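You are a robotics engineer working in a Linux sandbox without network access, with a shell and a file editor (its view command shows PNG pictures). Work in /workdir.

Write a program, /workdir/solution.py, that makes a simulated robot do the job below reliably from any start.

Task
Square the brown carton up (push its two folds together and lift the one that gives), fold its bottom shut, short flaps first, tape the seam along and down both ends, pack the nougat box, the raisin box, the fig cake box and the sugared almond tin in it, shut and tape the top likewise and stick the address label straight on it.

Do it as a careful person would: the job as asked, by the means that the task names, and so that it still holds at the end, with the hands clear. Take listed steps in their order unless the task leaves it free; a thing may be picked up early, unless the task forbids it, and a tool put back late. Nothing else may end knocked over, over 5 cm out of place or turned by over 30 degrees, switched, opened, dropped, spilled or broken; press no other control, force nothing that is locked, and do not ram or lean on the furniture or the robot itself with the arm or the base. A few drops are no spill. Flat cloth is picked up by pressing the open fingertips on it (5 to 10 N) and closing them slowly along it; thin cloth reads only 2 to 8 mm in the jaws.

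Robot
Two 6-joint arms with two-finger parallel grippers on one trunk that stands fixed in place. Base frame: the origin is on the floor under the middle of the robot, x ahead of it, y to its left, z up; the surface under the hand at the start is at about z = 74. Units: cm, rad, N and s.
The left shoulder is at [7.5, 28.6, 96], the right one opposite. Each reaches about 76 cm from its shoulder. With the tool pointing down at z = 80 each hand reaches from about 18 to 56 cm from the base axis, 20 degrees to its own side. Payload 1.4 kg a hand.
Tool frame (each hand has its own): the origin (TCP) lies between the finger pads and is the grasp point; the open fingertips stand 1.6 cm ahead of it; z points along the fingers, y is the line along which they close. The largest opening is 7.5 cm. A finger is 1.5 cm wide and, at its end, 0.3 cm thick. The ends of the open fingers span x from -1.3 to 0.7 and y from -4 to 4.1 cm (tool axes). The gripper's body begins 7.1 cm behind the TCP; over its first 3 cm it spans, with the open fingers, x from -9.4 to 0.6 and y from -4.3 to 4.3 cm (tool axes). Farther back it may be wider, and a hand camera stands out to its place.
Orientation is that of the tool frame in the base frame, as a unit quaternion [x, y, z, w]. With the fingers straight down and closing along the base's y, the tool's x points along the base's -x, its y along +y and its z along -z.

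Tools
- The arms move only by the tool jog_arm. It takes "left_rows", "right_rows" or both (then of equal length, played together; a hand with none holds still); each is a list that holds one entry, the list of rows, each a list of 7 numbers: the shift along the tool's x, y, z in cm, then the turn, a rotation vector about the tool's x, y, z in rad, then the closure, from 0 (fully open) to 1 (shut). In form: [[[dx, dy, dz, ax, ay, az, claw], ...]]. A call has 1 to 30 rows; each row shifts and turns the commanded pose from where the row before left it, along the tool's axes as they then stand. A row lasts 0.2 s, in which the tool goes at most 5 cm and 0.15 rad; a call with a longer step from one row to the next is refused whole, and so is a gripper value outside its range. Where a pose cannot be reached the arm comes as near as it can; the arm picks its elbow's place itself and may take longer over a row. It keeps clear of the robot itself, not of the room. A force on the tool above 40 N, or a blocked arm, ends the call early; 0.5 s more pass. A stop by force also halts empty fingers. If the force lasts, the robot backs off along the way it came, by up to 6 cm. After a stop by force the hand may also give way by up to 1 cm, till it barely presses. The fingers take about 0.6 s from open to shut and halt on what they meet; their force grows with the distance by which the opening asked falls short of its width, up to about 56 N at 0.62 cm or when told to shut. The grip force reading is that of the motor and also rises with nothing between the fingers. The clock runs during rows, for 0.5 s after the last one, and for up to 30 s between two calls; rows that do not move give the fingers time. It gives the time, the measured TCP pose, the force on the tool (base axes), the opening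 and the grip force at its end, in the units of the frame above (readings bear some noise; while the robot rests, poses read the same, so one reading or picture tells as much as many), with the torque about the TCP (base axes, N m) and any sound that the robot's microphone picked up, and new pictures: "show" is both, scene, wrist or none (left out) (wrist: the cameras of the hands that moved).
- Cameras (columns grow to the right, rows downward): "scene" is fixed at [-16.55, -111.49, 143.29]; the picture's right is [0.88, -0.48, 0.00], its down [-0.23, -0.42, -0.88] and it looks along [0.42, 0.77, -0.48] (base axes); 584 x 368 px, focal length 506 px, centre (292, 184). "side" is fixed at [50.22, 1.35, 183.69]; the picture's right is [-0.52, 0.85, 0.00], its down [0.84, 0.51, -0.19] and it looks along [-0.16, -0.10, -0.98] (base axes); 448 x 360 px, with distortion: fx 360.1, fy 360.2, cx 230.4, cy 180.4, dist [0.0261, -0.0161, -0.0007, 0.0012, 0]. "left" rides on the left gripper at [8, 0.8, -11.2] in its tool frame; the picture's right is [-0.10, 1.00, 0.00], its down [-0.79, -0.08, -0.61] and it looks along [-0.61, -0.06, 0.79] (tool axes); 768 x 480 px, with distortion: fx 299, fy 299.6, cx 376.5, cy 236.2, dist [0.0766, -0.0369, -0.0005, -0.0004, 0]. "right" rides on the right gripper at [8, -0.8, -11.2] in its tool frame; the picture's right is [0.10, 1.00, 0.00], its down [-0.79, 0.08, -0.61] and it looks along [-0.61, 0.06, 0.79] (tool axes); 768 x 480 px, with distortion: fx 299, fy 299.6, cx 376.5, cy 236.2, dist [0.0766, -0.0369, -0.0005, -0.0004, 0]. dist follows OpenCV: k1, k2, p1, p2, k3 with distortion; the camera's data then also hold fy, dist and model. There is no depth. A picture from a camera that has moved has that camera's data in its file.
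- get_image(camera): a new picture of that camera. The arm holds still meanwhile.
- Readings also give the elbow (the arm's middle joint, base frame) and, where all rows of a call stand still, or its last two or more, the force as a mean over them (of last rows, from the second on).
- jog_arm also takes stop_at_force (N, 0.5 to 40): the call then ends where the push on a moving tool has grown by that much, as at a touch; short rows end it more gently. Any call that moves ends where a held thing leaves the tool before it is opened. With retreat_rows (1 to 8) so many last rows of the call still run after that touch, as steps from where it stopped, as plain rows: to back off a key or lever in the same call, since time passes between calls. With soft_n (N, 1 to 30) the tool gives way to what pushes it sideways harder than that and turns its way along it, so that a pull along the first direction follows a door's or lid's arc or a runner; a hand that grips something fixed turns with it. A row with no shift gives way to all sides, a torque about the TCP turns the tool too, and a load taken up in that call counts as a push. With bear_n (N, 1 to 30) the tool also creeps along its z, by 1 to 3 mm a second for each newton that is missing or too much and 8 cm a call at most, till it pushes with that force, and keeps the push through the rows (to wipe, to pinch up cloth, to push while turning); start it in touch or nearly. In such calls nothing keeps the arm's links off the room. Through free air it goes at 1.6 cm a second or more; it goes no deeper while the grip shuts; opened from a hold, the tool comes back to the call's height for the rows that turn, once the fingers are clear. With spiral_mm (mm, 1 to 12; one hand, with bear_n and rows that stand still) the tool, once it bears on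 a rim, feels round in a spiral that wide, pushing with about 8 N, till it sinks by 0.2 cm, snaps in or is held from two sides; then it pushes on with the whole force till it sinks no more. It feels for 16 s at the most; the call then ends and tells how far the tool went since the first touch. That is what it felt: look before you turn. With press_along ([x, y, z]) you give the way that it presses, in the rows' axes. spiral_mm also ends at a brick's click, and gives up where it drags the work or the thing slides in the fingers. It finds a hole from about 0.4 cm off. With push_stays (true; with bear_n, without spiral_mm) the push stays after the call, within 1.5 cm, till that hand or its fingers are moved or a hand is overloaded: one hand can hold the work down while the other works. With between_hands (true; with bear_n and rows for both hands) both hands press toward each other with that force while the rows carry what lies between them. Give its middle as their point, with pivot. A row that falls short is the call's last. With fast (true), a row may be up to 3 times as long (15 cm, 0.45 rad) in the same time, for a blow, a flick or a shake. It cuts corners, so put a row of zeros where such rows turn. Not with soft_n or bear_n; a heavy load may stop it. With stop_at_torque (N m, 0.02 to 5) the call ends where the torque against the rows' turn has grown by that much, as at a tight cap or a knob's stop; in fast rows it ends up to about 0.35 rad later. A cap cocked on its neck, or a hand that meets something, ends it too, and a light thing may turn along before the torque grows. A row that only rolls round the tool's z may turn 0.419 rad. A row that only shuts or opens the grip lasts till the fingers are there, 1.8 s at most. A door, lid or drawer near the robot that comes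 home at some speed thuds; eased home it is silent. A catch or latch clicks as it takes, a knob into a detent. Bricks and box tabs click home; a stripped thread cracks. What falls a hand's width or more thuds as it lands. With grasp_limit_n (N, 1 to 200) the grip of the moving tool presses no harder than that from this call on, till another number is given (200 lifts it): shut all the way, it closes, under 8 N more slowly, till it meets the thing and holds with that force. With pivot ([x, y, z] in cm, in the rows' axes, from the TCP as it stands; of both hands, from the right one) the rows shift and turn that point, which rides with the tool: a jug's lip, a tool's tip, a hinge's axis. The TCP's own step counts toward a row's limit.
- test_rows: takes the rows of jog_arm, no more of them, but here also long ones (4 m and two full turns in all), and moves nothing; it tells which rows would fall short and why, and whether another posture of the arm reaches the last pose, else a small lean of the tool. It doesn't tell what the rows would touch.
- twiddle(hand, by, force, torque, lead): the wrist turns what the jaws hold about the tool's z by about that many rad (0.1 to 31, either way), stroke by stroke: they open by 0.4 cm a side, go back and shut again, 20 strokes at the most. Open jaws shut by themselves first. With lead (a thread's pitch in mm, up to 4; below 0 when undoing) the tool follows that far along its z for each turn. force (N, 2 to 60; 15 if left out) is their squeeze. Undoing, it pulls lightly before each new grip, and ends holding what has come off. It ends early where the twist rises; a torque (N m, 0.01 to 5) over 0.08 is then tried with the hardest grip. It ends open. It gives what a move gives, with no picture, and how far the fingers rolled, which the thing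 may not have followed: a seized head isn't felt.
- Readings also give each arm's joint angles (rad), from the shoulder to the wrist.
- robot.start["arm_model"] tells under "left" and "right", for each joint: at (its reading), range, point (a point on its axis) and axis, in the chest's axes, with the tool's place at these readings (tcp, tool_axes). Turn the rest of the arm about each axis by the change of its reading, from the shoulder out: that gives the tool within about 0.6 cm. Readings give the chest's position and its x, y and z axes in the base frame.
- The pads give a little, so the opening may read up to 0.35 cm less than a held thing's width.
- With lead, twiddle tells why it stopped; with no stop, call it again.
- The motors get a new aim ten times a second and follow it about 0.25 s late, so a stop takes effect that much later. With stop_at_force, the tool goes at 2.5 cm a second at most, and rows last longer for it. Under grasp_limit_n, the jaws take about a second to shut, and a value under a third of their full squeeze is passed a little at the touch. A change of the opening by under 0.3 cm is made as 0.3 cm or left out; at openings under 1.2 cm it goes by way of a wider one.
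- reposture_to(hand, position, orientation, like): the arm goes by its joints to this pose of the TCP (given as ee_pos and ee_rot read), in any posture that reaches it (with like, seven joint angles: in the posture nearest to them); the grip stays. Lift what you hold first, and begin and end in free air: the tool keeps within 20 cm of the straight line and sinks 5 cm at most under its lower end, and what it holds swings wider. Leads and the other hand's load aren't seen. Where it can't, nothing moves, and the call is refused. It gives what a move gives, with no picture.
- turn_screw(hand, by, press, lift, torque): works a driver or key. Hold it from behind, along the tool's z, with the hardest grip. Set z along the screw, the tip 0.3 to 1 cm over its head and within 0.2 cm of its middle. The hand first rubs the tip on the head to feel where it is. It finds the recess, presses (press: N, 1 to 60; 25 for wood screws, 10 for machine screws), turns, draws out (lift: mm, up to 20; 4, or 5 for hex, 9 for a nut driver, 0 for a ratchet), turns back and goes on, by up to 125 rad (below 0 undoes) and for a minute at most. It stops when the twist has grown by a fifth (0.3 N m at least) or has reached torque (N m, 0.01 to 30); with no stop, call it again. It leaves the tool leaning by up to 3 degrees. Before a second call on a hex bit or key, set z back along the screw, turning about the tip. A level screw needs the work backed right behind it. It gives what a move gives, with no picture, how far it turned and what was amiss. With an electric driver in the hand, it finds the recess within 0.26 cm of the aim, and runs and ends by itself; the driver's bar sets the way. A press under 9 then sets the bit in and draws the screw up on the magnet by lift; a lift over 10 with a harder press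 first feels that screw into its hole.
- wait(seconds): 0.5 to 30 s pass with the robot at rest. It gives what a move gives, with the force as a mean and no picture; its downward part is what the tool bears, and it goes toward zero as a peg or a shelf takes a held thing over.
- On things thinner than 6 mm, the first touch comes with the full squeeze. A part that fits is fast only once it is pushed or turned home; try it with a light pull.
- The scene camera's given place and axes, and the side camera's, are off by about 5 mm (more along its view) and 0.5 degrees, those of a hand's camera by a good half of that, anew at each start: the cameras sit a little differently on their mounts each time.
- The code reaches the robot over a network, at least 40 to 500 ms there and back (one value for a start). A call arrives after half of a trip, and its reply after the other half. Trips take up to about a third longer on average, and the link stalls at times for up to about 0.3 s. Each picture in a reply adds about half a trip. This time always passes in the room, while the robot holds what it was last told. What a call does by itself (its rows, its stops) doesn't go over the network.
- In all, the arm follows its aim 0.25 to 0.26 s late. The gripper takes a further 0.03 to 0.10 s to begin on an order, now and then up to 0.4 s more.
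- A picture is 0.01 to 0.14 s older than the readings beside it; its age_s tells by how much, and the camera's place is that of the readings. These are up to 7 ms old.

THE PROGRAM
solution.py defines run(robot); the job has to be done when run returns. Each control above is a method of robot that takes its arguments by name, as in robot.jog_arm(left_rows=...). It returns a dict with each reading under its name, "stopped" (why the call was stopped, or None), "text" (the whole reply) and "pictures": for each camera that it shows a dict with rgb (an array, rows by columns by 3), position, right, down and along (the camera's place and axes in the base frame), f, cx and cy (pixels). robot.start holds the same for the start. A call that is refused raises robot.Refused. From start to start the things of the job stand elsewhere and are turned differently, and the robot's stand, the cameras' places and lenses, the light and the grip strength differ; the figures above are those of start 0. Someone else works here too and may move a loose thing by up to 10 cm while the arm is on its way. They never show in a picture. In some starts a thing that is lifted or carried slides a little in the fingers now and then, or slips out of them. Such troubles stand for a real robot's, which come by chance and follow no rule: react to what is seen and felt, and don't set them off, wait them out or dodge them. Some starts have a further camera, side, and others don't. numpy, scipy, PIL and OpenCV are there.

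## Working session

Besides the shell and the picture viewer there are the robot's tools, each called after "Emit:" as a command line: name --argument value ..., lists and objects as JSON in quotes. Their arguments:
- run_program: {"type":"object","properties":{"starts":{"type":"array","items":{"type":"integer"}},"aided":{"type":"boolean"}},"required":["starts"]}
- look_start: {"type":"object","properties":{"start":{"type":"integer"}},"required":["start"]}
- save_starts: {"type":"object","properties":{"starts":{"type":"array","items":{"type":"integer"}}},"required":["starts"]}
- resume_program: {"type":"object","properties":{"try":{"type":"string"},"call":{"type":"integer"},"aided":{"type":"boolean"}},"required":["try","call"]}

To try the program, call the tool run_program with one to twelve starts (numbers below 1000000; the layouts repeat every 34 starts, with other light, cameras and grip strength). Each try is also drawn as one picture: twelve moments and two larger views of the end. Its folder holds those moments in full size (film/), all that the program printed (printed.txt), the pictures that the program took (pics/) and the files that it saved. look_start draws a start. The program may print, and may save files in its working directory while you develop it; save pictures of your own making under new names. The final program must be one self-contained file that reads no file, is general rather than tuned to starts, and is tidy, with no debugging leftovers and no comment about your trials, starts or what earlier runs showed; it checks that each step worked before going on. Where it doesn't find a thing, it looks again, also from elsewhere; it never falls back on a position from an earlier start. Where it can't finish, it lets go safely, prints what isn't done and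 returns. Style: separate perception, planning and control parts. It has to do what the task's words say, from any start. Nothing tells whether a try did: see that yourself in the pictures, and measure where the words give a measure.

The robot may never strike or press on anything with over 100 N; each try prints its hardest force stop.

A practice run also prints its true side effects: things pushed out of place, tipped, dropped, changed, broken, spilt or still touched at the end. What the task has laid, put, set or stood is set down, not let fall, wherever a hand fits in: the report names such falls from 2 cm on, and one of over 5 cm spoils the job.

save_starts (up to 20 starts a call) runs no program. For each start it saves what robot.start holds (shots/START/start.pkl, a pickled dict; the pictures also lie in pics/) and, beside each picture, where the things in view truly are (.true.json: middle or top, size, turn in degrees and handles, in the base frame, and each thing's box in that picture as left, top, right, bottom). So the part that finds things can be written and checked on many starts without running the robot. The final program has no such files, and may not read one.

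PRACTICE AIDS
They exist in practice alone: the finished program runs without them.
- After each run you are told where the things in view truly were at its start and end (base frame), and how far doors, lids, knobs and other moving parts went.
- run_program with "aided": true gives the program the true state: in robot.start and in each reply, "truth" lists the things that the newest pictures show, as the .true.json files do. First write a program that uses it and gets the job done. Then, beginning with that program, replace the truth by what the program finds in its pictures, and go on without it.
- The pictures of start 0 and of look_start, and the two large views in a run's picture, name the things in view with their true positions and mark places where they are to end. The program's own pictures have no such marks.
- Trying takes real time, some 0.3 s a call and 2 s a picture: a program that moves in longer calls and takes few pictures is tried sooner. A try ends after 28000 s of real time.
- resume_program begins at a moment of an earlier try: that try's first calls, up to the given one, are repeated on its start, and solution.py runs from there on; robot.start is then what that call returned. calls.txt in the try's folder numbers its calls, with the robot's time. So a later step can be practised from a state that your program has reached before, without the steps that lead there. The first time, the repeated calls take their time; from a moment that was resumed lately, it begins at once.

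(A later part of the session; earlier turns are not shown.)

```bash
cd /workdir; cat dev/base.py dev/plan.py
```

```text
import math
import re

import cv2
import numpy as np
from scipy import ndimage, optimize
from scipy.spatial.transform import Rotation

X, Y, Z = np.eye(3)
TABLE = 74.0
HANDS = ('left', 'right')


def vec(*a):
    return np.array(a, float)


def unit(v):
    v = np.asarray(v, float)
    return v / np.linalg.norm(v)


def rot(axis, degrees):
    return Rotation.from_rotvec(unit(axis) * math.radians(degrees)).as_matrix()


def rotvec(R):
    return Rotation.from_matrix(R).as_rotvec()


def from_rotvec(v):
    return Rotation.from_rotvec(v).as_matrix()


def wrap(degrees, period=360.0):
    return (degrees + period / 2) % period - period / 2


def heading(v):
    return math.degrees(math.atan2(v[1], v[0]))


def aim(z, x_hint):
    """Orientation with the given z axis and its x axis as near to the hint as can be."""
    z = unit(z)
    x = unit(np.asarray(x_hint, float) - z * (np.asarray(x_hint, float) @ z))
    return np.column_stack([x, np.cross(z, x), z])


def down(yaw=0.0, tilt=0.0, lean=0.0):
    """Tool facing yaw with the fingers down, then swung forward by tilt and to its left by lean."""
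    return rot(Z, yaw) @ rot(Y, -tilt) @ rot(X, lean) @ np.diag([-1.0, 1.0, -1.0])


class Pose:
    """A rigid transform."""

    def __init__(self, p=(0, 0, 0), R=None):
        self.p = np.array(p, float)
        self.R = np.eye(3) if R is None else np.array(R, float)

    def __matmul__(self, other):
        if isinstance(other, Pose):
            return Pose(self.R @ other.p + self.p, self.R @ other.R)
        return np.asarray(other, float) @ self.R.T + self.p

    def inv(self):
        return Pose(-self.R.T @ self.p, self.R.T)

    def shifted(self, d):
        return Pose(self.p + d, self.R)

    def ahead(self, distance):
        return self.shifted(self.R[:, 2] * distance)

    def turned(self, axis, degrees, about=None):
        about = self.p if about is None else np.asarray(about, float)
        R = rot(axis, degrees)
        return Pose(R @ (self.p - about) + about, R @ self.R)

    def toward(self, other, t):
        return Pose(self.p + (other.p - self.p) * t, self.R @ from_rotvec(rotvec(self.R.T @ other.R) * t))

    def gap(self, other):
        """Distance (cm) and angle (rad) to another pose."""
        return np.linalg.norm(other.p - self.p), np.linalg.norm(rotvec(self.R.T @ other.R))


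class Camera:
    """A picture with the pinhole model and pose of the camera that took it."""

    def __init__(self, picture):
        self.rgb = picture.get('rgb')
        u, _, vt = np.linalg.svd(np.column_stack([picture['right'], picture['down'], picture['along']]))
        self.pose = Pose(picture['position'], u @ vt)
        self.f = vec(picture['f'], picture.get('fy', picture['f']))
        self.c = vec(picture['cx'], picture['cy'])
        self.dist = np.array(picture.get('dist', np.zeros(5)), float)

    def rays(self, uv):
        K = np.array([[self.f[0], 0, self.c[0]], [0, self.f[1], self.c[1]], [0, 0, 1]])
        n = cv2.undistortPoints(np.array(uv, float).reshape(-1, 1, 2), K, self.dist).reshape(-1, 2)
        return np.c_[n, np.ones(len(n))] @ self.pose.R.T

    def on_level(self, uv, z):
        r = self.rays(uv)
        return self.pose.p + r * ((z - self.pose.p[2]) / r[:, 2])[:, None]

    def project(self, points, pose=None):
        """Pixels of the points; those behind the camera or far off its axis get -1000."""
        pose = pose or self.pose
        c = (np.asarray(points, float).reshape(-1, 3) - pose.p) @ pose.R
        n = c[:, :2] / np.maximum(c[:, 2:], 1e-6)
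        r2 = (n ** 2).sum(1)
        bad = (c[:, 2] < 1.0) | (r2 > 2.4)
        r2[bad], n[bad] = 0, 0
        k1, k2, p1, p2, k3 = self.dist
        x, y = n.T
        gain = 1 + r2 * (k1 + r2 * (k2 + r2 * k3))
        uv = np.c_[x * gain + 2 * p1 * x * y + p2 * (r2 + 2 * x * x),
                   y * gain + p1 * (r2 + 2 * y * y) + 2 * p2 * x * y] * self.f + self.c
        uv[bad] = -1000
        return uv


# ---- arm kinematics
ARM_BASE = {'left': vec(6, 30, 96), 'right': vec(6, -30, 96)}
UPPER_ARM, FOREARM, FOREARM_BEND = 26.4, math.hypot(24.5, 6.0), math.atan2(6.0, 24.5)
JOINT_LOW = vec(-2.58, -1.53, 0.04, -1.53, -1.53, -2.05)
JOINT_HIGH = vec(2.58, 2.05, 3.05, 1.53, 1.53, 2.05)
TOOL_DOWN = np.diag([-1.0, 1.0, -1.0])


def solve_arm(hand, pose):
    """Joint angles (yaw, three pitches, side swing, roll), their least margin to a limit, and the joints' places."""
    base = ARM_BASE[hand]
    wrist = pose @ vec(-4.4, 0, -16.63)
    yaw = math.atan2(wrist[1] - base[1], wrist[0] - base[0])
    c, s = math.cos(yaw), math.sin(yaw)
    M = np.array([[c, s, 0], [-s, c, 0], [0, 0, 1]]) @ pose.R @ TOOL_DOWN
    pitch, swing, roll = math.atan2(M[0, 2], M[2, 2]), -math.asin(np.clip(M[1, 2], -1, 1)), math.atan2(M[1, 0], M[1, 1])
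    out = vec(c, s, 0)
    shoulder = base + 2 * out
    joint4 = wrist + 7.4 * (out * math.sin(pitch) + Z * math.cos(pitch))
    r, h = (joint4 - shoulder) @ out, joint4[2] - shoulder[2]
    span = math.hypot(r, h)
    cos_bend = (span ** 2 - UPPER_ARM ** 2 - FOREARM ** 2) / (2 * UPPER_ARM * FOREARM)
    bend = math.acos(np.clip(cos_bend, -1, 1))
    lean = math.atan2(r, h) - math.atan2(FOREARM * math.sin(bend), UPPER_ARM + FOREARM * math.cos(bend))
    elbow_angle = bend + FOREARM_BEND
    q = vec(yaw, lean, elbow_angle, (pitch - lean - elbow_angle + 2 * math.pi) % (2 * math.pi) - math.pi, swing, roll)
    margin = min((q - JOINT_LOW).min(), (JOINT_HIGH - q).min(), (UPPER_ARM + FOREARM - 0.3 - span) / 10)
    elbow = shoulder + UPPER_ARM * (out * math.sin(lean) + Z * math.cos(lean))
    return q, margin, np.array([shoulder, elbow, joint4, wrist])


def joint_axes(hand, q):
    """Axes of the six joints, a point on each, and the tool's pose."""
    R = rot(Z, math.degrees(q[0]))
    side, out = R[:, 1], R[:, 0]
    shoulder = ARM_BASE[hand] + 2 * out
    elbow = shoulder + UPPER_ARM * (out * math.sin(q[1]) + Z * math.cos(q[1]))
    a = q[1] + q[2] - FOREARM_BEND
    joint4 = elbow + FOREARM * (out * math.sin(a) + Z * math.cos(a))
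    R = R @ from_rotvec(Y * (q[1] + q[2] + q[3] - math.pi))
    wrist, swing_axis = joint4 - 7.4 * R[:, 2], R[:, 0]
    R = R @ from_rotvec(X * q[4]) @ from_rotvec(Z * q[5])
    tool = Pose(wrist, R @ TOOL_DOWN) @ Pose((4.4, 0, 16.63))
    return (np.array([Z, side, side, side, swing_axis, R[:, 2]]),
            np.array([ARM_BASE[hand], shoulder, elbow, joint4, wrist, wrist]), tool)


def arm_spheres(hand, pose):
    """Centres and radii of spheres that cover the arm from its elbow on."""
    shoulder, elbow, joint4, wrist = solve_arm(hand, pose)[2]
    motor = np.cross(unit(wrist - joint4), unit(np.cross(Z, wrist - shoulder)))
    centres = [*(pose @ np.array([[-0.4, 0, -1], [-3.6, 0, -5.6], [-3.5, 0, -10.5]])), wrist, wrist + 4.8 * motor, joint4,
               0.7 * joint4 + 0.3 * elbow, 0.35 * joint4 + 0.65 * elbow]
    return np.array(centres), vec(1.0, 2.6, 4.6, 4.7, 4.7, 6.0, 3.5, 3.7)


def arms_apart(left, right):
    """The room (cm) between the two arms."""
    (a, r), (b, _) = arm_spheres('left', left), arm_spheres('right', right)
    return (np.linalg.norm(a[:, None] - b, axis=-1) - r[:, None] - r).min()


JOINT_STIFFNESS = vec(80, 80, 80, 10, 10, 10) * 100
TIP = vec(-0.25, 0, 1.6)


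def tip_at(point, R):
    """The pose that has the fingertips at the point."""
    return Pose(np.asarray(point, float) - R @ TIP, R)


class Push:
    """A pose at which the tool is to exert a force (base axes) at a point of its own (tool axes)."""

    def __init__(self, pose, force=(0, 0, 0), point=TIP):
        self.pose, self.force, self.point = pose, np.array(force, float), np.array(point, float)

    def torques(self, hand):
        """The joint torques, lessened where the command would lie so far off that the arm counts as blocked."""
        axes, origins, _ = joint_axes(hand, solve_arm(hand, self.pose)[0])
        levers = np.cross(axes, self.pose @ self.point - origins)
        torques = levers @ self.force
        return torques * min(1.0, 9.8 / max(np.linalg.norm(torques / JOINT_STIFFNESS @ levers), 1e-6))


# ---- room to move
def turns(axis, angles):
    """Rotation matrices about a base axis (0, 1 or 2) for many angles."""
    i, j = (axis + 1) % 3, (axis + 2) % 3
    R = np.zeros((len(angles), 3, 3))
    R[:, axis, axis], R[:, i, i], R[:, j, j] = 1, np.cos(angles), np.cos(angles)
    R[:, j, i], R[:, i, j] = np.sin(angles), -np.sin(angles)
    return R


def hand_balls(gap):
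    """Balls (x, y, z, radius, in tool axes) that cover the gripper and its camera."""
    finger = [(-0.25, 0.15, 1.1, 0.6), (-0.4, 0.3, -0.3, 0.9), (-2, 0.3, -0.6, 0.7), (-0.6, 0.6, -2.6, 1.1), (-3.6, 0.6, -2.6, 1.0),
              (-0.7, 1.0, -5.2, 1.3), (-3.5, 1.0, -5.2, 1.3), (-6, 0.9, -4.7, 1.2), (-8.4, 1.0, -6, 1.2)]
    body = [(x, y, -8.3, 1.7) for x in (-0.9, -4.4, -7.9) for y in (-2.9, 0, 2.9)]
    rest = [(-4.4, 0, -12, 3.1), (0.5, 0, -12.3, 1.2), (4.2, 0, -12.3, 1.2), (8.4, 0, -12, 2.1)]
    fingers = [(x, side * (y + gap / 2), z, r) for x, y, z, r in finger for side in (1, -1)]
    return np.array([(-4.4, 0, -10, 3.0)] + fingers + body + rest, float)


def arm_balls(hand, q, own):
    """Centres (n, m, 3) and radii (m) of balls that cover the arm and what rides on its tool, for n postures."""
    q = np.atleast_2d(q)
    R = turns(2, q[:, 0])
    out = R[:, :, 0]
    way = lambda a: out * np.sin(a)[:, None] + Z * np.cos(a)[:, None]
    shoulder = ARM_BASE[hand] + 2 * out
    elbow = shoulder + UPPER_ARM * way(q[:, 1])
    joint4 = elbow + FOREARM * way(q[:, 1] + q[:, 2] - FOREARM_BEND)
    R = R @ turns(1, q[:, 1:4].sum(1) - math.pi)
    wrist = joint4 - 7.4 * R[:, :, 2]
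    links = [wrist, wrist + 5.6 * R[:, :, 0], joint4, 0.7 * joint4 + 0.3 * elbow, 0.4 * joint4 + 0.6 * elbow, elbow]
    R = R @ turns(0, q[:, 4]) @ turns(2, q[:, 5]) @ TOOL_DOWN
    tool = wrist[:, None] + (own[:, :3] + vec(4.4, 0, 16.63)) @ R.transpose(0, 2, 1)
    return np.concatenate([tool, np.stack(links, 1)], 1), np.r_[own[:, 3], 4.2, 4.2, 5.2, 3.6, 3.8, 5.0]


class Block:
    """A box in the room."""

    def __init__(self, pose, size):
        self.pose, self.half = pose, np.array(size, float) / 2

    def distance(self, points):
        d = abs((points - self.pose.p) @ self.pose.R) - self.half
        return np.linalg.norm(np.maximum(d, 0), axis=-1) + np.minimum(d.max(-1), 0)


TRUNK = Block(Pose((-3, 0, 60)), (36, 82, 54))


class Space:
    """The room that one arm has among the blocks and beside the other arm."""

    def __init__(self, hand, own, blocks, other=None):
        self.hand, self.own, self.blocks, self.other = hand, own, list(blocks), other

    def rooms(self, q):
        """The least distance to each thing (columns), for each posture (rows)."""
        c, r = arm_balls(self.hand, q, self.own)
        post = np.linalg.norm(c - ARM_BASE[self.hand], axis=-1) - 8
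        post[:, -4:] = 99
        trunk = TRUNK.distance(c) - 1.0
        trunk[:, 0] -= 4.4
        d = [c[..., 2] - TABLE, trunk, post] + [block.distance(c) for block in self.blocks]
        if self.other is not None:
            centres, radii = self.other
            d.append((np.linalg.norm(c[:, :, None] - centres, axis=-1) - radii).min(-1) - 2.0)
        return (np.array(d) - r).min(2).T

    def room(self, q):
        return self.rooms(q).min(1)

    def route(self, start, goal, spare=2.0):
        """Postures from start to goal that keep the spare room, or as much as the two ends have; None if there are none."""
        ends = np.array([start, goal])
        spare = np.r_[np.minimum(spare, (3.0, 1.0, 1.0)), np.full(self.rooms(ends).shape[1] - 3, spare)]
        slack = np.minimum(self.rooms(ends) - 0.3, spare)
        weight = vec(40, 40, 30, 22, 18, 12)
        length = lambda a, b: np.linalg.norm((a - b) * weight, axis=-1)

        def advance(a, b):
            """The farthest posture on the line from a to b that can be reached freely."""
            q = np.linspace(a, b, int(length(a, b) / 1.2) + 2)
            need = np.minimum(spare, (slack + 0.2 * length(q[:, None], ends)[..., None]).min(1))
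            hit = np.flatnonzero((self.rooms(q) < need).any(1))
            return q[max(hit[0] - 2, 0)] if len(hit) else b

        free = lambda a, b: advance(a, b) is b
        if free(start, goal):
            return [start, goal]
        random = np.random.default_rng(1)
        trees = [[(start, None)], [(goal, None)]]
        nearest = lambda tree, q: tree[int(np.argmin(length(np.array([node[0] for node in tree]), q)))]
        for i in range(1200):
            a, b = trees if i % 2 else trees[::-1]
            q = a[random.integers(len(a))][0] + random.normal(size=6) / weight * random.choice([2, 5, 12])
            q = np.clip(q, JOINT_LOW + vec(1, 1, 5, 1, 1, 1) * 0.1, JOINT_HIGH - 0.1)
            near = nearest(a, q)
            q = advance(near[0], q)
            if length(q, near[0]) < 1:
                continue
            a.append((q, near))
            near = nearest(b, q)
            met = advance(near[0], q)
            if met is q:
                path = self.to_root(a[-1])[::-1] + self.to_root(near)
                return self.shorten(path if i % 2 else path[::-1], free, random)
            if length(met, near[0]) > 2:
                b.append((met, near))
        return None

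    @staticmethod
    def to_root(node):
        return [node[0]] + (Space.to_root(node[1]) if node[1] else [])

    @staticmethod
    def shorten(path, free, random):
        for _ in range(60):
            i, j = np.sort(random.uniform(0, len(path) - 1, 2))
            a, b = (path[int(t)] + (path[int(t) + 1] - path[int(t)]) * (t % 1) for t in (i, j))
            if int(j) > int(i) and free(a, b):
                path = path[:int(i) + 1] + [a, b] + path[int(j) + 1:]
        return path


def rows_along(space, path):
    """Tool poses, a row apart, along a path of postures; slower where there is little room and at the ends."""
    hand = space.hand
    q = np.concatenate([np.linspace(a, b, 24, endpoint=False) for a, b in zip(path, path[1:])] + [path[-1:]])
    poses = [joint_axes(hand, v)[2] for v in q]
    gaps = np.array([a.gap(b) for a, b in zip(poses, poses[1:])])
    pace = np.clip(np.delete(space.rooms(q[1:]), (1, 2), 1).min(1) / 6, 0.35, 1)
    cost = np.r_[0, np.cumsum(np.max([gaps[:, 0] / 4, gaps[:, 1] / 0.135, abs(np.diff(q, axis=0)).max(1) / 0.16], 0) / pace + 1e-9)]
    n = math.ceil(cost[-1]) + 1
    steps = np.r_[0.5, np.ones(max(n - 2, 0)), 0.5]
    at = np.cumsum(steps) / steps.sum() * cost[-1]
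    return [joint_axes(hand, vec(*(np.interp(t, cost, q[:, k]) for k in range(6))))[2] for t in at]


# ---- the carton's shape
LENGTH, WIDTH, HEIGHT, FLAP, BOARD = 22.0, 15.0, 9.6, 7.5, 0.35


def carton_blocks(pose, upper=(0, 0), lower=(0, 0)):
    """Walls and flaps of the carton about its middle (x along it); flaps as (short, long) angles, folded inward."""
    blocks = []
    for yaw in (0, 90, 180, 270):
        long = yaw % 180 > 0
        span, off = (LENGTH, WIDTH / 2) if long else (WIDTH, LENGTH / 2)
        wall = pose @ Pose(R=rot(Z, yaw)) @ Pose(X * off)
        blocks.append(Block(wall, (BOARD, span, HEIGHT)))
        for side, angles in ((1, upper), (-1, lower)):
            hinge = Pose(Z * side * (HEIGHT / 2 - (0 if long else 0.4)), rot(Y, -side * angles[long]))
            blocks.append(Block(wall @ hinge @ Pose(Z * side * FLAP / 2), (BOARD, span - 0.5, FLAP)))
    return blocks
```

```bash
cd /workdir; cat dev/rig.py dev/debug.py dev/exp.py
```

```text
class Arm:
    """One arm's wanted state, and the command that brings its soft, rubbing joints there."""

    def __init__(self, hand, pose, claw):
        self.hand, self.claw = hand, claw
        self.goal = self.cmd = self.at = pose
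        self.torque, self.drift, self.trim = np.zeros(6), np.zeros(6), np.zeros(3)
        self.weight, self.weight_at = 0.0, TIP

    def plan(self, states):
        """Adds to each (pose, torque, claw) the command and the way in which each joint last moved."""
        last, drift, out = solve_arm(self.hand, self.goal)[0], self.drift, []
        place, trim = self.goal.p, self.trim
        for pose, torque, claw in states:
            q = solve_arm(self.hand, pose)[0]
            drift, last = np.clip(drift + (q - last) / 0.004, -1, 1), q
            reach = np.linalg.norm((pose.p - ARM_BASE[self.hand])[:2])
            friction = vec(0.004, 0.006 + 0.0002 * reach, 0.009, 0.007, 0.008, 0.006)
            offset = friction * drift + (torque + Push(pose, Z * self.weight, self.weight_at).torques(self.hand)) / JOINT_STIFFNESS
            place, trim = pose.p, trim * math.exp(-np.linalg.norm(pose.p - place) / 15)
            command = joint_axes(self.hand, q + offset)[2] @ joint_axes(self.hand, q)[2].inv() @ pose
            out.append((pose, torque, claw, command.shifted(trim), drift, trim))
        return out

    def forget(self):
        """The robot has set its command to where the tool is."""
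        self.goal = self.cmd = self.at
        self.torque, self.drift, self.trim = np.zeros(6), np.zeros(6), np.zeros(3)


class Rig:
    """Both arms and the cameras: turns waypoints into rows and keeps the newest readings."""

    def __init__(self, robot):
        self.robot = robot
        self.cameras, self.arms, self.short = {}, {}, []
        self.take(robot.start)
        self.arms = {h: Arm(h, self.at[h], float(np.clip(1 - self.gap[h] / 7.5, 0, 1))) for h in HANDS}

    def take(self, reply):
        self.reply = reply
        if 'left_ee_pos' in reply:
            self.at = {h: Pose(reply[h + '_ee_pos'], Rotation.from_quat(reply[h + '_ee_rot']).as_matrix()) for h in HANDS}
            self.force = {h: np.array(reply[h + '_contact_force'], float) for h in HANDS}
            self.gap = {h: reply[h + '_finger_gap'] for h in HANDS}
            for h, arm in self.arms.items():
                arm.at = self.at[h]
        for name, picture in (reply.get('pictures') or {}).items():
            self.cameras[name] = Camera(picture)
        return reply

    def call(self, name, **args):
        return self.take(getattr(self.robot, name)(**args))

    def look(self, name):
        self.call('get_image', camera=name)
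        return self.cameras[name]

    def goal(self, hand):
        return self.arms[hand].goal

    def move(self, left=None, right=None, speed=12.0, spin=0.5, show='none', rest=0, **options):
        """Follow waypoints (a Pose or Push, a claw value, or a pair of both); True if the whole way was gone."""
        ways = {h: w if isinstance(w, list) else [w] for h, w in zip(HANDS, (left, right)) if w is not None}
        track = {h: [(self.arms[h].goal, self.arms[h].torque, self.arms[h].claw)] for h in ways}
        for i in range(max(len(w) for w in ways.values())):
            ends, n = {}, 1
            for h, way in ways.items():
                first = pose, torque, claw = track[h][-1]
                for part in (way[i] if isinstance(way[i], tuple) else (way[i],)) if i < len(way) else ():
                    if isinstance(part, (Pose, Push)):
                        pose, torque = (part, np.zeros(6)) if isinstance(part, Pose) else (part.pose, part.torques(h))
                    else:
                        claw = float(part)
                distance, angle = first[0].gap(pose)
                strain = abs((torque - first[1]) / JOINT_STIFFNESS).max()
                n = max(n, *(math.ceil(v - 1e-6) for v in (5 * distance / speed, 5 * angle / spin, strain / 0.02)))
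                ends[h] = first, (pose, torque, claw)
            for h, (a, b) in ends.items():
                track[h] += [(a[0].toward(b[0], k / n), a[1] + (b[1] - a[1]) * k / n, b[2]) for k in range(1, n + 1)]
        plans = {h: self.arms[h].plan(t[1:] + t[-1:] * rest) for h, t in track.items()}
        self.split_long_rows(plans)
        count = len(next(iter(plans.values())))
        size = math.ceil(count / math.ceil(count / 30))
        return all(self.play({h: p[i:i + size] for h, p in plans.items()}, show if i + size >= count else 'none', options)
                   for i in range(0, count, size))

    def split_long_rows(self, plans):
        i = 0
        while i < len(next(iter(plans.values()))):
            before = {h: p[i - 1][3] if i else self.arms[h].cmd for h, p in plans.items()}
            if any(d > 4.9 or a > 0.148 for d, a in (before[h].gap(p[i][3]) for h, p in plans.items())):
                for h, p in plans.items():
                    p.insert(i, (*p[i][:3], before[h].toward(p[i][3], 0.5), *p[i][4:]))
            else:
                i += 1

    def play(self, plans, show, options):
        rows = {}
        for h, plan in plans.items():
            commands = [self.arms[h].cmd] + [s[3] for s in plan]
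            steps = [a.inv() @ b for a, b in zip(commands, commands[1:])]
            rows[h + '_rows'] = [[[*map(float, d.p), *map(float, rotvec(d.R)), s[2]] for d, s in zip(steps, plan)]]
        reply = self.call('jog_arm', show=show, **rows, **options)
        stopped = reply['stopped'] or ''
        self.short = [h for h in plans if h + ' hand out of reach' in reply['text']]
        for h, plan in plans.items():
            arm = self.arms[h]
            arm.goal, arm.torque, arm.claw, arm.cmd, arm.drift, arm.trim = plan[-1]
        for h in HANDS if stopped else self.short:
            self.arms[h].forget()
        return not stopped and not self.short

    def error(self, hand):
        """How far the fingertips are from where they should be."""
        return self.goal(hand) @ TIP - self.at[hand] @ TIP

    def settle(self, *hands, show='none', within=0.15, tries=2):
        """In free air: trim the commands till the tools stand at their goals."""
        for _ in range(tries):
            off = [h for h in hands if within < np.linalg.norm(self.error(h)) < 2.2]
            if not off:
                break
            for h in off:
                self.arms[h].trim = self.arms[h].trim + self.error(h)
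            self.move(show=show, rest=1, **{h: () for h in off})

    def track(self, within=0.5, tries=3, speed=6.0, show='none', **goals):
        """In contact: go to the goals, and lean the commands on till the tools have come there; True if they have."""
        for _ in range(tries):
            if not self.move(**goals, speed=speed, rest=1, show=show):
                return False
            errors = {h: self.error(h) for h in goals}
            for h, error in errors.items():
                self.arms[h].trim = self.arms[h].trim + 0.8 * error
            if max(map(np.linalg.norm, errors.values())) < within:
                return True
        return False

    def feel(self, hand, way, reach, step=0.4, lag=0.6, force=5.0):
        """Creep along a straight line till something holds the tool back; gives the pose on that line, or None."""
        way, start, before = unit(way), self.goal(hand), self.force[hand]
        for i in range(1, math.ceil(reach / step) + 1):
            error = self.error(hand)
            if error @ way < 0.6 * lag:
                self.arms[hand].trim = self.arms[hand].trim + 0.7 * (error - way * (error @ way))
            went = self.move(**{hand: start.shifted(way * step * i)}, speed=2.5, rest=1)
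            behind = self.error(hand) @ way
            if not went:
                return None if self.short else self.at[hand]
            if behind > lag or (before - self.force[hand]) @ way > force:
                return self.goal(hand).shifted(-way * behind)
        return None

    def skim(self, hand, way, reach, hover=0.3, step=0.3):
        """Touch the table, then creep along just over it till an edge holds the fingertips back; gives that pose or None."""
        arm, way = self.arms[hand], unit(way)
        self.settle(hand)
        idle = self.force[hand]
        floor = self.feel(hand, -Z, 2.5, step=0.25, force=3.5)
        if floor is None:
            return None
        start, gone = floor.shifted(Z * hover), 0.0
        self.move(**{hand: [start.shifted(Z * 0.8), start.shifted(Z * 0.15)]}, speed=4, rest=1)
        for _ in range(math.ceil(reach / step) + 6):
            load, error = self.force[hand] - idle, start.shifted(way * gone) @ TIP - self.at[hand] @ TIP
            if load[2] > 4 and error[2] > 0.12:
                arm.trim = arm.trim + Z * 0.3
            elif gone > 0.5 and (error @ way > 0.7 or -load @ way > 3.5):
                return start.shifted(way * (gone - error @ way))
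            else:
                arm.trim = arm.trim + Z * 0.7 * (error[2] if gone else error[2] + 0.1)
                gone += step
            if gone > reach or not self.move(**{hand: start.shifted(way * gone)}, speed=2.5, rest=1):
                break
        return None



import json, pickle, time, base64, zlib
np.set_printoptions(precision=2, suppress=True, linewidth=200)
LOG = []
TRUTH = {}
_take = Rig.take
_call = Rig.call
CALLS = [0]; STRICT = [True]
def _dtake(self, reply):
    for t in reply.get('truth') or []:
        TRUTH[t['name'].replace('brown carton ', '').replace('brown carton', 'front wall')] = dict(t, t=reply.get('time'), call=CALLS[0])
    return _take(self, reply)
def _dcall(self, name, **args):
    CALLS[0] += 1
    r = _call(self, name, **args)
    LOG.append(dict({k: v for k, v in r.items() if k != 'pictures'}, call=CALLS[0], name=name, args=args, cams={c: {k: v for k, v in p.items() if k != 'rgb'} for c, p in (r.get('pictures') or {}).items()}))
    for k, v in r.items():
        if 'out of reach' in k: print('!! #%d' % CALLS[0], k[:5], str(v)[:110])
    if r.get('stopped'): print('!! #%d' % CALLS[0], r['stopped'][:130])
    bad = [float(m) for m in re.findall(r'short by ([\d.]+) cm', r.get('text', ''))]
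    if STRICT[0] and name == 'jog_arm' and (r.get('stopped') or bad):
        STRICT[0] = False; _dcall(self, 'get_image', camera='scene'); kn(self, 'abort'); raise SystemExit
    for c, p in (r.get('pictures') or {}).items():
        cv2.imwrite('c%03d_%s.png' % (CALLS[0], c), p['rgb'][:, :, ::-1])
        json.dump({k: np.asarray(v).tolist() for k, v in p.items() if k != 'rgb'}, open('c%03d_%s.json' % (CALLS[0], c), 'w'))
    return r
Rig.take = _dtake
Rig.call = _dcall
def ang(n):
    t = TRUTH.get(n)
    return '  ? ' if t is None else ('%4.0f' % t['now'] + ('' if t['call'] == CALLS[0] else '~'))
def note(rig, s='', hands=HANDS):
    f = TRUTH.get('front wall', {}) if TRUTH.get('front wall', {}).get('call') == CALLS[0] else {}
    hs = ' '.join('%s%s e%s F%s' % (h[0], rig.at[h].p.round(1), (rig.at[h].p - rig.goal(h).p).round(1), rig.force[h].round(0)) for h in hands)
    print('#%d %s W%s B%s T%s %s | %s %s' % (CALLS[0], s, ang('left wall'), ''.join(ang(a + ' bottom flap') for a in ('left', 'right', 'front', 'back')),
        ''.join(ang(a + ' top flap') for a in ('left', 'right', 'front', 'back')), ('C%s y%s t%s' % (f.get('centre'), f.get('yaw'), f.get('tilt')) if f else 'L%s' % TRUTH.get('left wall', {}).get('centre')), hs, ''))
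def dump():
    pickle.dump(LOG, open('log.pkl', 'wb'))
STATES = {}
def _flat(v):
    if isinstance(v, Pose): return ('POSE', v.p, v.R)
    if isinstance(v, dict): return {k: _flat(x) for k, x in v.items()}
    if isinstance(v, list): return [_flat(x) for x in v]
    return v
def _unflat(v):
    if isinstance(v, tuple) and len(v) == 3 and isinstance(v[0], str) and v[0] == 'POSE': return Pose(v[1], v[2])
    if isinstance(v, dict): return {k: _unflat(x) for k, x in v.items()}
    if isinstance(v, list): return [_unflat(x) for x in v]
    return v
def mark(rig, name, **extra):
    STATES[name] = dict(call=CALLS[0], arms={h: _flat(vars(rig.arms[h])) for h in HANDS}, truth=dict(TRUTH), **_flat(extra))
    pickle.dump(STATES, open('states.pkl', 'wb'))
    print('== mark', name, 'call', CALLS[0])
def restore(rig):
    if not RESUME: return None
    s = pickle.loads(zlib.decompress(base64.b64decode(RESUME)))
    s = _unflat(s)
    for h in HANDS: vars(rig.arms[h]).update(s['arms'][h])
    CALLS[0] = s['call']
    for v in TRUTH.values(): v['call'] = s['call']
    for k, v in s['truth'].items(): TRUTH.setdefault(k, v)
    return s
def run(robot):
    rig = Rig(robot)
    try:
        experiment(rig, restore(rig))
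    except SystemExit:
        pass
    except Exception:
        import traceback; traceback.print_exc()
    dump()
def at_point(point, R, own):
    return Pose(np.asarray(point, float) - R @ own, R)
def cs(a): return math.cos(math.radians(a)), math.sin(math.radians(a))
def grip(gam, u=-19.5, flip=0):
    z = vec(math.sin(math.radians(gam)), 0, -math.cos(math.radians(gam)))
    return Pose((u, 4.4, -0.6), aim(z, vec(1, 0, 1) * (1 if flip else -1)))
def gun(p, psi, phi):
    s = vec(*cs(psi), 0); c, sn = cs(phi); u = -s * sn - Z * c; w = np.cross(Z, s)
    return Pose(p, np.column_stack([u, np.cross(w, u), w]))
def eye_pose(eye, target, off=12, hint=None):
    """tool pose with the camera at eye and the target `off` degrees from tool z"""
    d = unit(np.asarray(target, float) - eye)
    R = aim(d, -Z if hint is None else hint) @ rot(Y, off)
    return Pose(np.asarray(eye, float) - R @ vec(8, 0, -11.2), R)
def true_parts(fresh=True):
    last = max(v['call'] for k, v in TRUTH.items() if 'wall' in k or 'flap' in k)
    T = {k: v for k, v in TRUTH.items() if v['call'] >= last - (0 if fresh else 8)}
    th = next((T[k]['now'] for k in ('left wall', 'right wall') if k in T), TRUTH['left wall']['now'])
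    d = vec(-cs(th)[0], cs(th)[1], 0); n = vec(cs(th)[1], cs(th)[0], 0)
    mid = {'front': (vec(0, -7.5, 0), -Y), 'back': (vec(0, -7.5, 0) + 15 * d, Y), 'left': (vec(11, -7.5, 0) + 7.5 * d, n), 'right': (vec(-11, -7.5, 0) + 7.5 * d, -n)}
    a, b = [], []
    for w, (c, out) in mid.items():
        if w + ' wall' in T: a.append(c); b.append(T[w + ' wall']['centre'])
        for end, sg in (('bottom', -1), ('top', 1)):
            t = T.get('%s %s flap' % (w, end))
            if t:
                co, si = cs(t['now'])
                a.append(c + Z * sg * ((4.8 if w in ('front', 'back') else 4.4) + 3.75 * co) - out * 3.75 * si); b.append(t['centre'])
    return np.array(a), np.array(b, float), th
def true_carton():
    """Frame K of the front wall and the wall angle."""
    a, b, th = true_parts()
    if len(a) < 4: a, b, th = true_parts(False)
    R = Rotation.align_vectors(b - b.mean(0), a - a.mean(0))[0].as_matrix()
    return Pose(b.mean(0) - R @ a.mean(0), R), th
def true_flat():
    """Frame F (on the table under fold B, at the bottom hinge)."""
    K, th = true_carton()
    p = K @ vec(-11, -7.5, -4.8)
    return Pose((p[0], p[1], TABLE), rot(Z, heading(K.R[:, 2])))
def kn(rig, s='', hands=HANDS):
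    K, th = true_carton()
    hs = ' '.join('%s%s e%s F%s' % (h[0], rig.at[h].p.round(1), (rig.at[h].p - rig.goal(h).p).round(1), rig.force[h].round(0)) for h in hands)
    c = K @ vec(-7.5 * cs(th)[0], -7.5 + 7.5 * cs(th)[1], 0)
    print(re.sub(r'(?<=\d)\.(?=[ \]])', '', re.sub(r'\[ +', '[', re.sub(' +', ' ', '#%d %s W%.0f B%s T%s c%s x%s z%s | %s' % (CALLS[0], s, th, ''.join(' ' + ang(a + ' bottom flap') for a in ('left', 'right', 'front', 'back')),
        ''.join(' ' + ang(a + ' top flap') for a in ('left', 'right', 'front', 'back')), c.round(1), K.R[:, 0].round(2), K.R[:, 2].round(2), hs)))))
def true_gun(guess):
    t = TRUTH['red tape gun']; c = np.array(t['centre']); d = unit(c - t['handles'][0])
    def res(v):
        R = from_rotvec(v) @ guess.R; b = R @ vec(1, -0.08, 0)
        return np.r_[R @ unit((9.5, 0.96, 0)) - d, np.radians(wrap(heading(b) - t['yaw'], 180)) * np.linalg.norm(b[:2]), 0.05 * v]
    R = from_rotvec(optimize.least_squares(res, np.zeros(3)).x) @ guess.R
    return Pose(c - R @ vec(-13.4, 5.25, 0), R)
def experiment(rig, s):
    stage = s['stage'] if s else 0
    if stage < 1:
        square(rig); mark(rig, 'square', stage=1)
        T = lambda x, z: tip_at((x, -3.9, z), rot(Y, -25) @ down(-90))
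        rig.move(left=rig.goal('left').ahead(-1), speed=6)
        rig.move(left=[T(36, 78), T(36, 75)], speed=6, rest=1)
        rig.move(left=[Push(T(36, 74.4), (0, 0, -3)), Push(T(40.5, 74.4), (1.2, 0, -3))], speed=3, rest=1)
        rig.move(left=[T(40.3, 76), T(33, 82), T(30, 90)], speed=6, show='scene'); kn(rig, 'pushed', [])
    if stage < 2:
        T0 = true_box()
        H = Pose((50.5, -4, 81.9)) if DRY else Pose(T0.p, rot(Z, heading(T0.R[:, 2])))
        upend(rig, H, (*A.p[:2], -26)); mark(rig, 'up', stage=2)
    if stage < 2.2:
        travel(rig, 'right', PARK['right'], [open_hull(across(*A.p[:2], -26), 17.15)])
        crease(rig, -1, 17.15); crease(rig, 1, 17.15); mark(rig, 'creased', stage=2.2)
    S = across(*A.p[:2], -26)
    if stage < 2.5:
        fold(rig, S, 11.17, 16.75, 18, (38, 55, 75, 98, 122))
    if stage < 3:
        rig.call('wait', seconds=2)
        unfold(rig, folder(S, 11.17, 16.75))
        first(rig, 17.15)
    if stage < 4:
        second(rig, 17.15)
    if stage < 5:
        S = stand(*B.p[:2], 5)
        fold(rig, S, 7.67, 17.15, 28, (45, 60, 75, 84)); rig.call('wait', seconds=3)
        hands = folder(S, 7.67, 17.15)
        both(rig, [hands(70), hands(45, 0, 0, 1), hands(30, 0, 3, 2)], speed=8, show='scene'); kn(rig, 'free', []); mark(rig, 'longs', stage=5)
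    if stage < 6:
        take_gun(rig, [lid(across(*B.p[:2], -85), 17.15)]); mark(rig, 'gun', stage=6)
    if stage < 7:
        hold_shut(rig, 17.15); mark(rig, 'held', stage=7)
    if stage < 12: tape(rig, 17.15, stage)
    S = across(58, -10, -87)
    if stage < 13: put_gun(rig, [Block(S.shifted(Z * 8.7), (16, 23, 17.4))]); mark(rig, 'gunback', stage=13)
    for n, c, y in (('nougat box', (39.6, 37.1, 75.2), -98), ('raisin box', (32.9, 23.4, 75.8), 22), ('fig cake box', (29.1, 12.1, 75.5) if stage < 13.2 else (30, 34.5, 75.5), 95 if stage < 13.2 else 90), ('sugared almond tin', (50.3, 34.2, 76.9), -42)):
        if stage < 16: TRUTH.setdefault(n, dict(centre=c, yaw=y, call=0))
    if stage < 13.2:
        park(rig, 'fig cake box', Pose((30, 34.5, TABLE), rot(Z, 90)), [Block(S.shifted(Z * 8.7), (16, 23, 17.4))]); mark(rig, 'parked', stage=13.2)
    if stage < 14:
        turn_back(rig, stand(58, -10, 8), Pose((43, -8, TABLE))); mark(rig, 'over', stage=14)
    if stage < 15:
        bring(rig, stand(43, -8, 0), Pose((40, -2.5, TABLE), rot(Z, 55)), 9.95); mark(rig, 'brought', stage=15)
    for i, n in enumerate(GOODS):
        if stage < 16 + i:
            pack(rig, n, stand(40, -2.5, 55)); mark(rig, 'pack%d' % i, stage=16 + i)
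```

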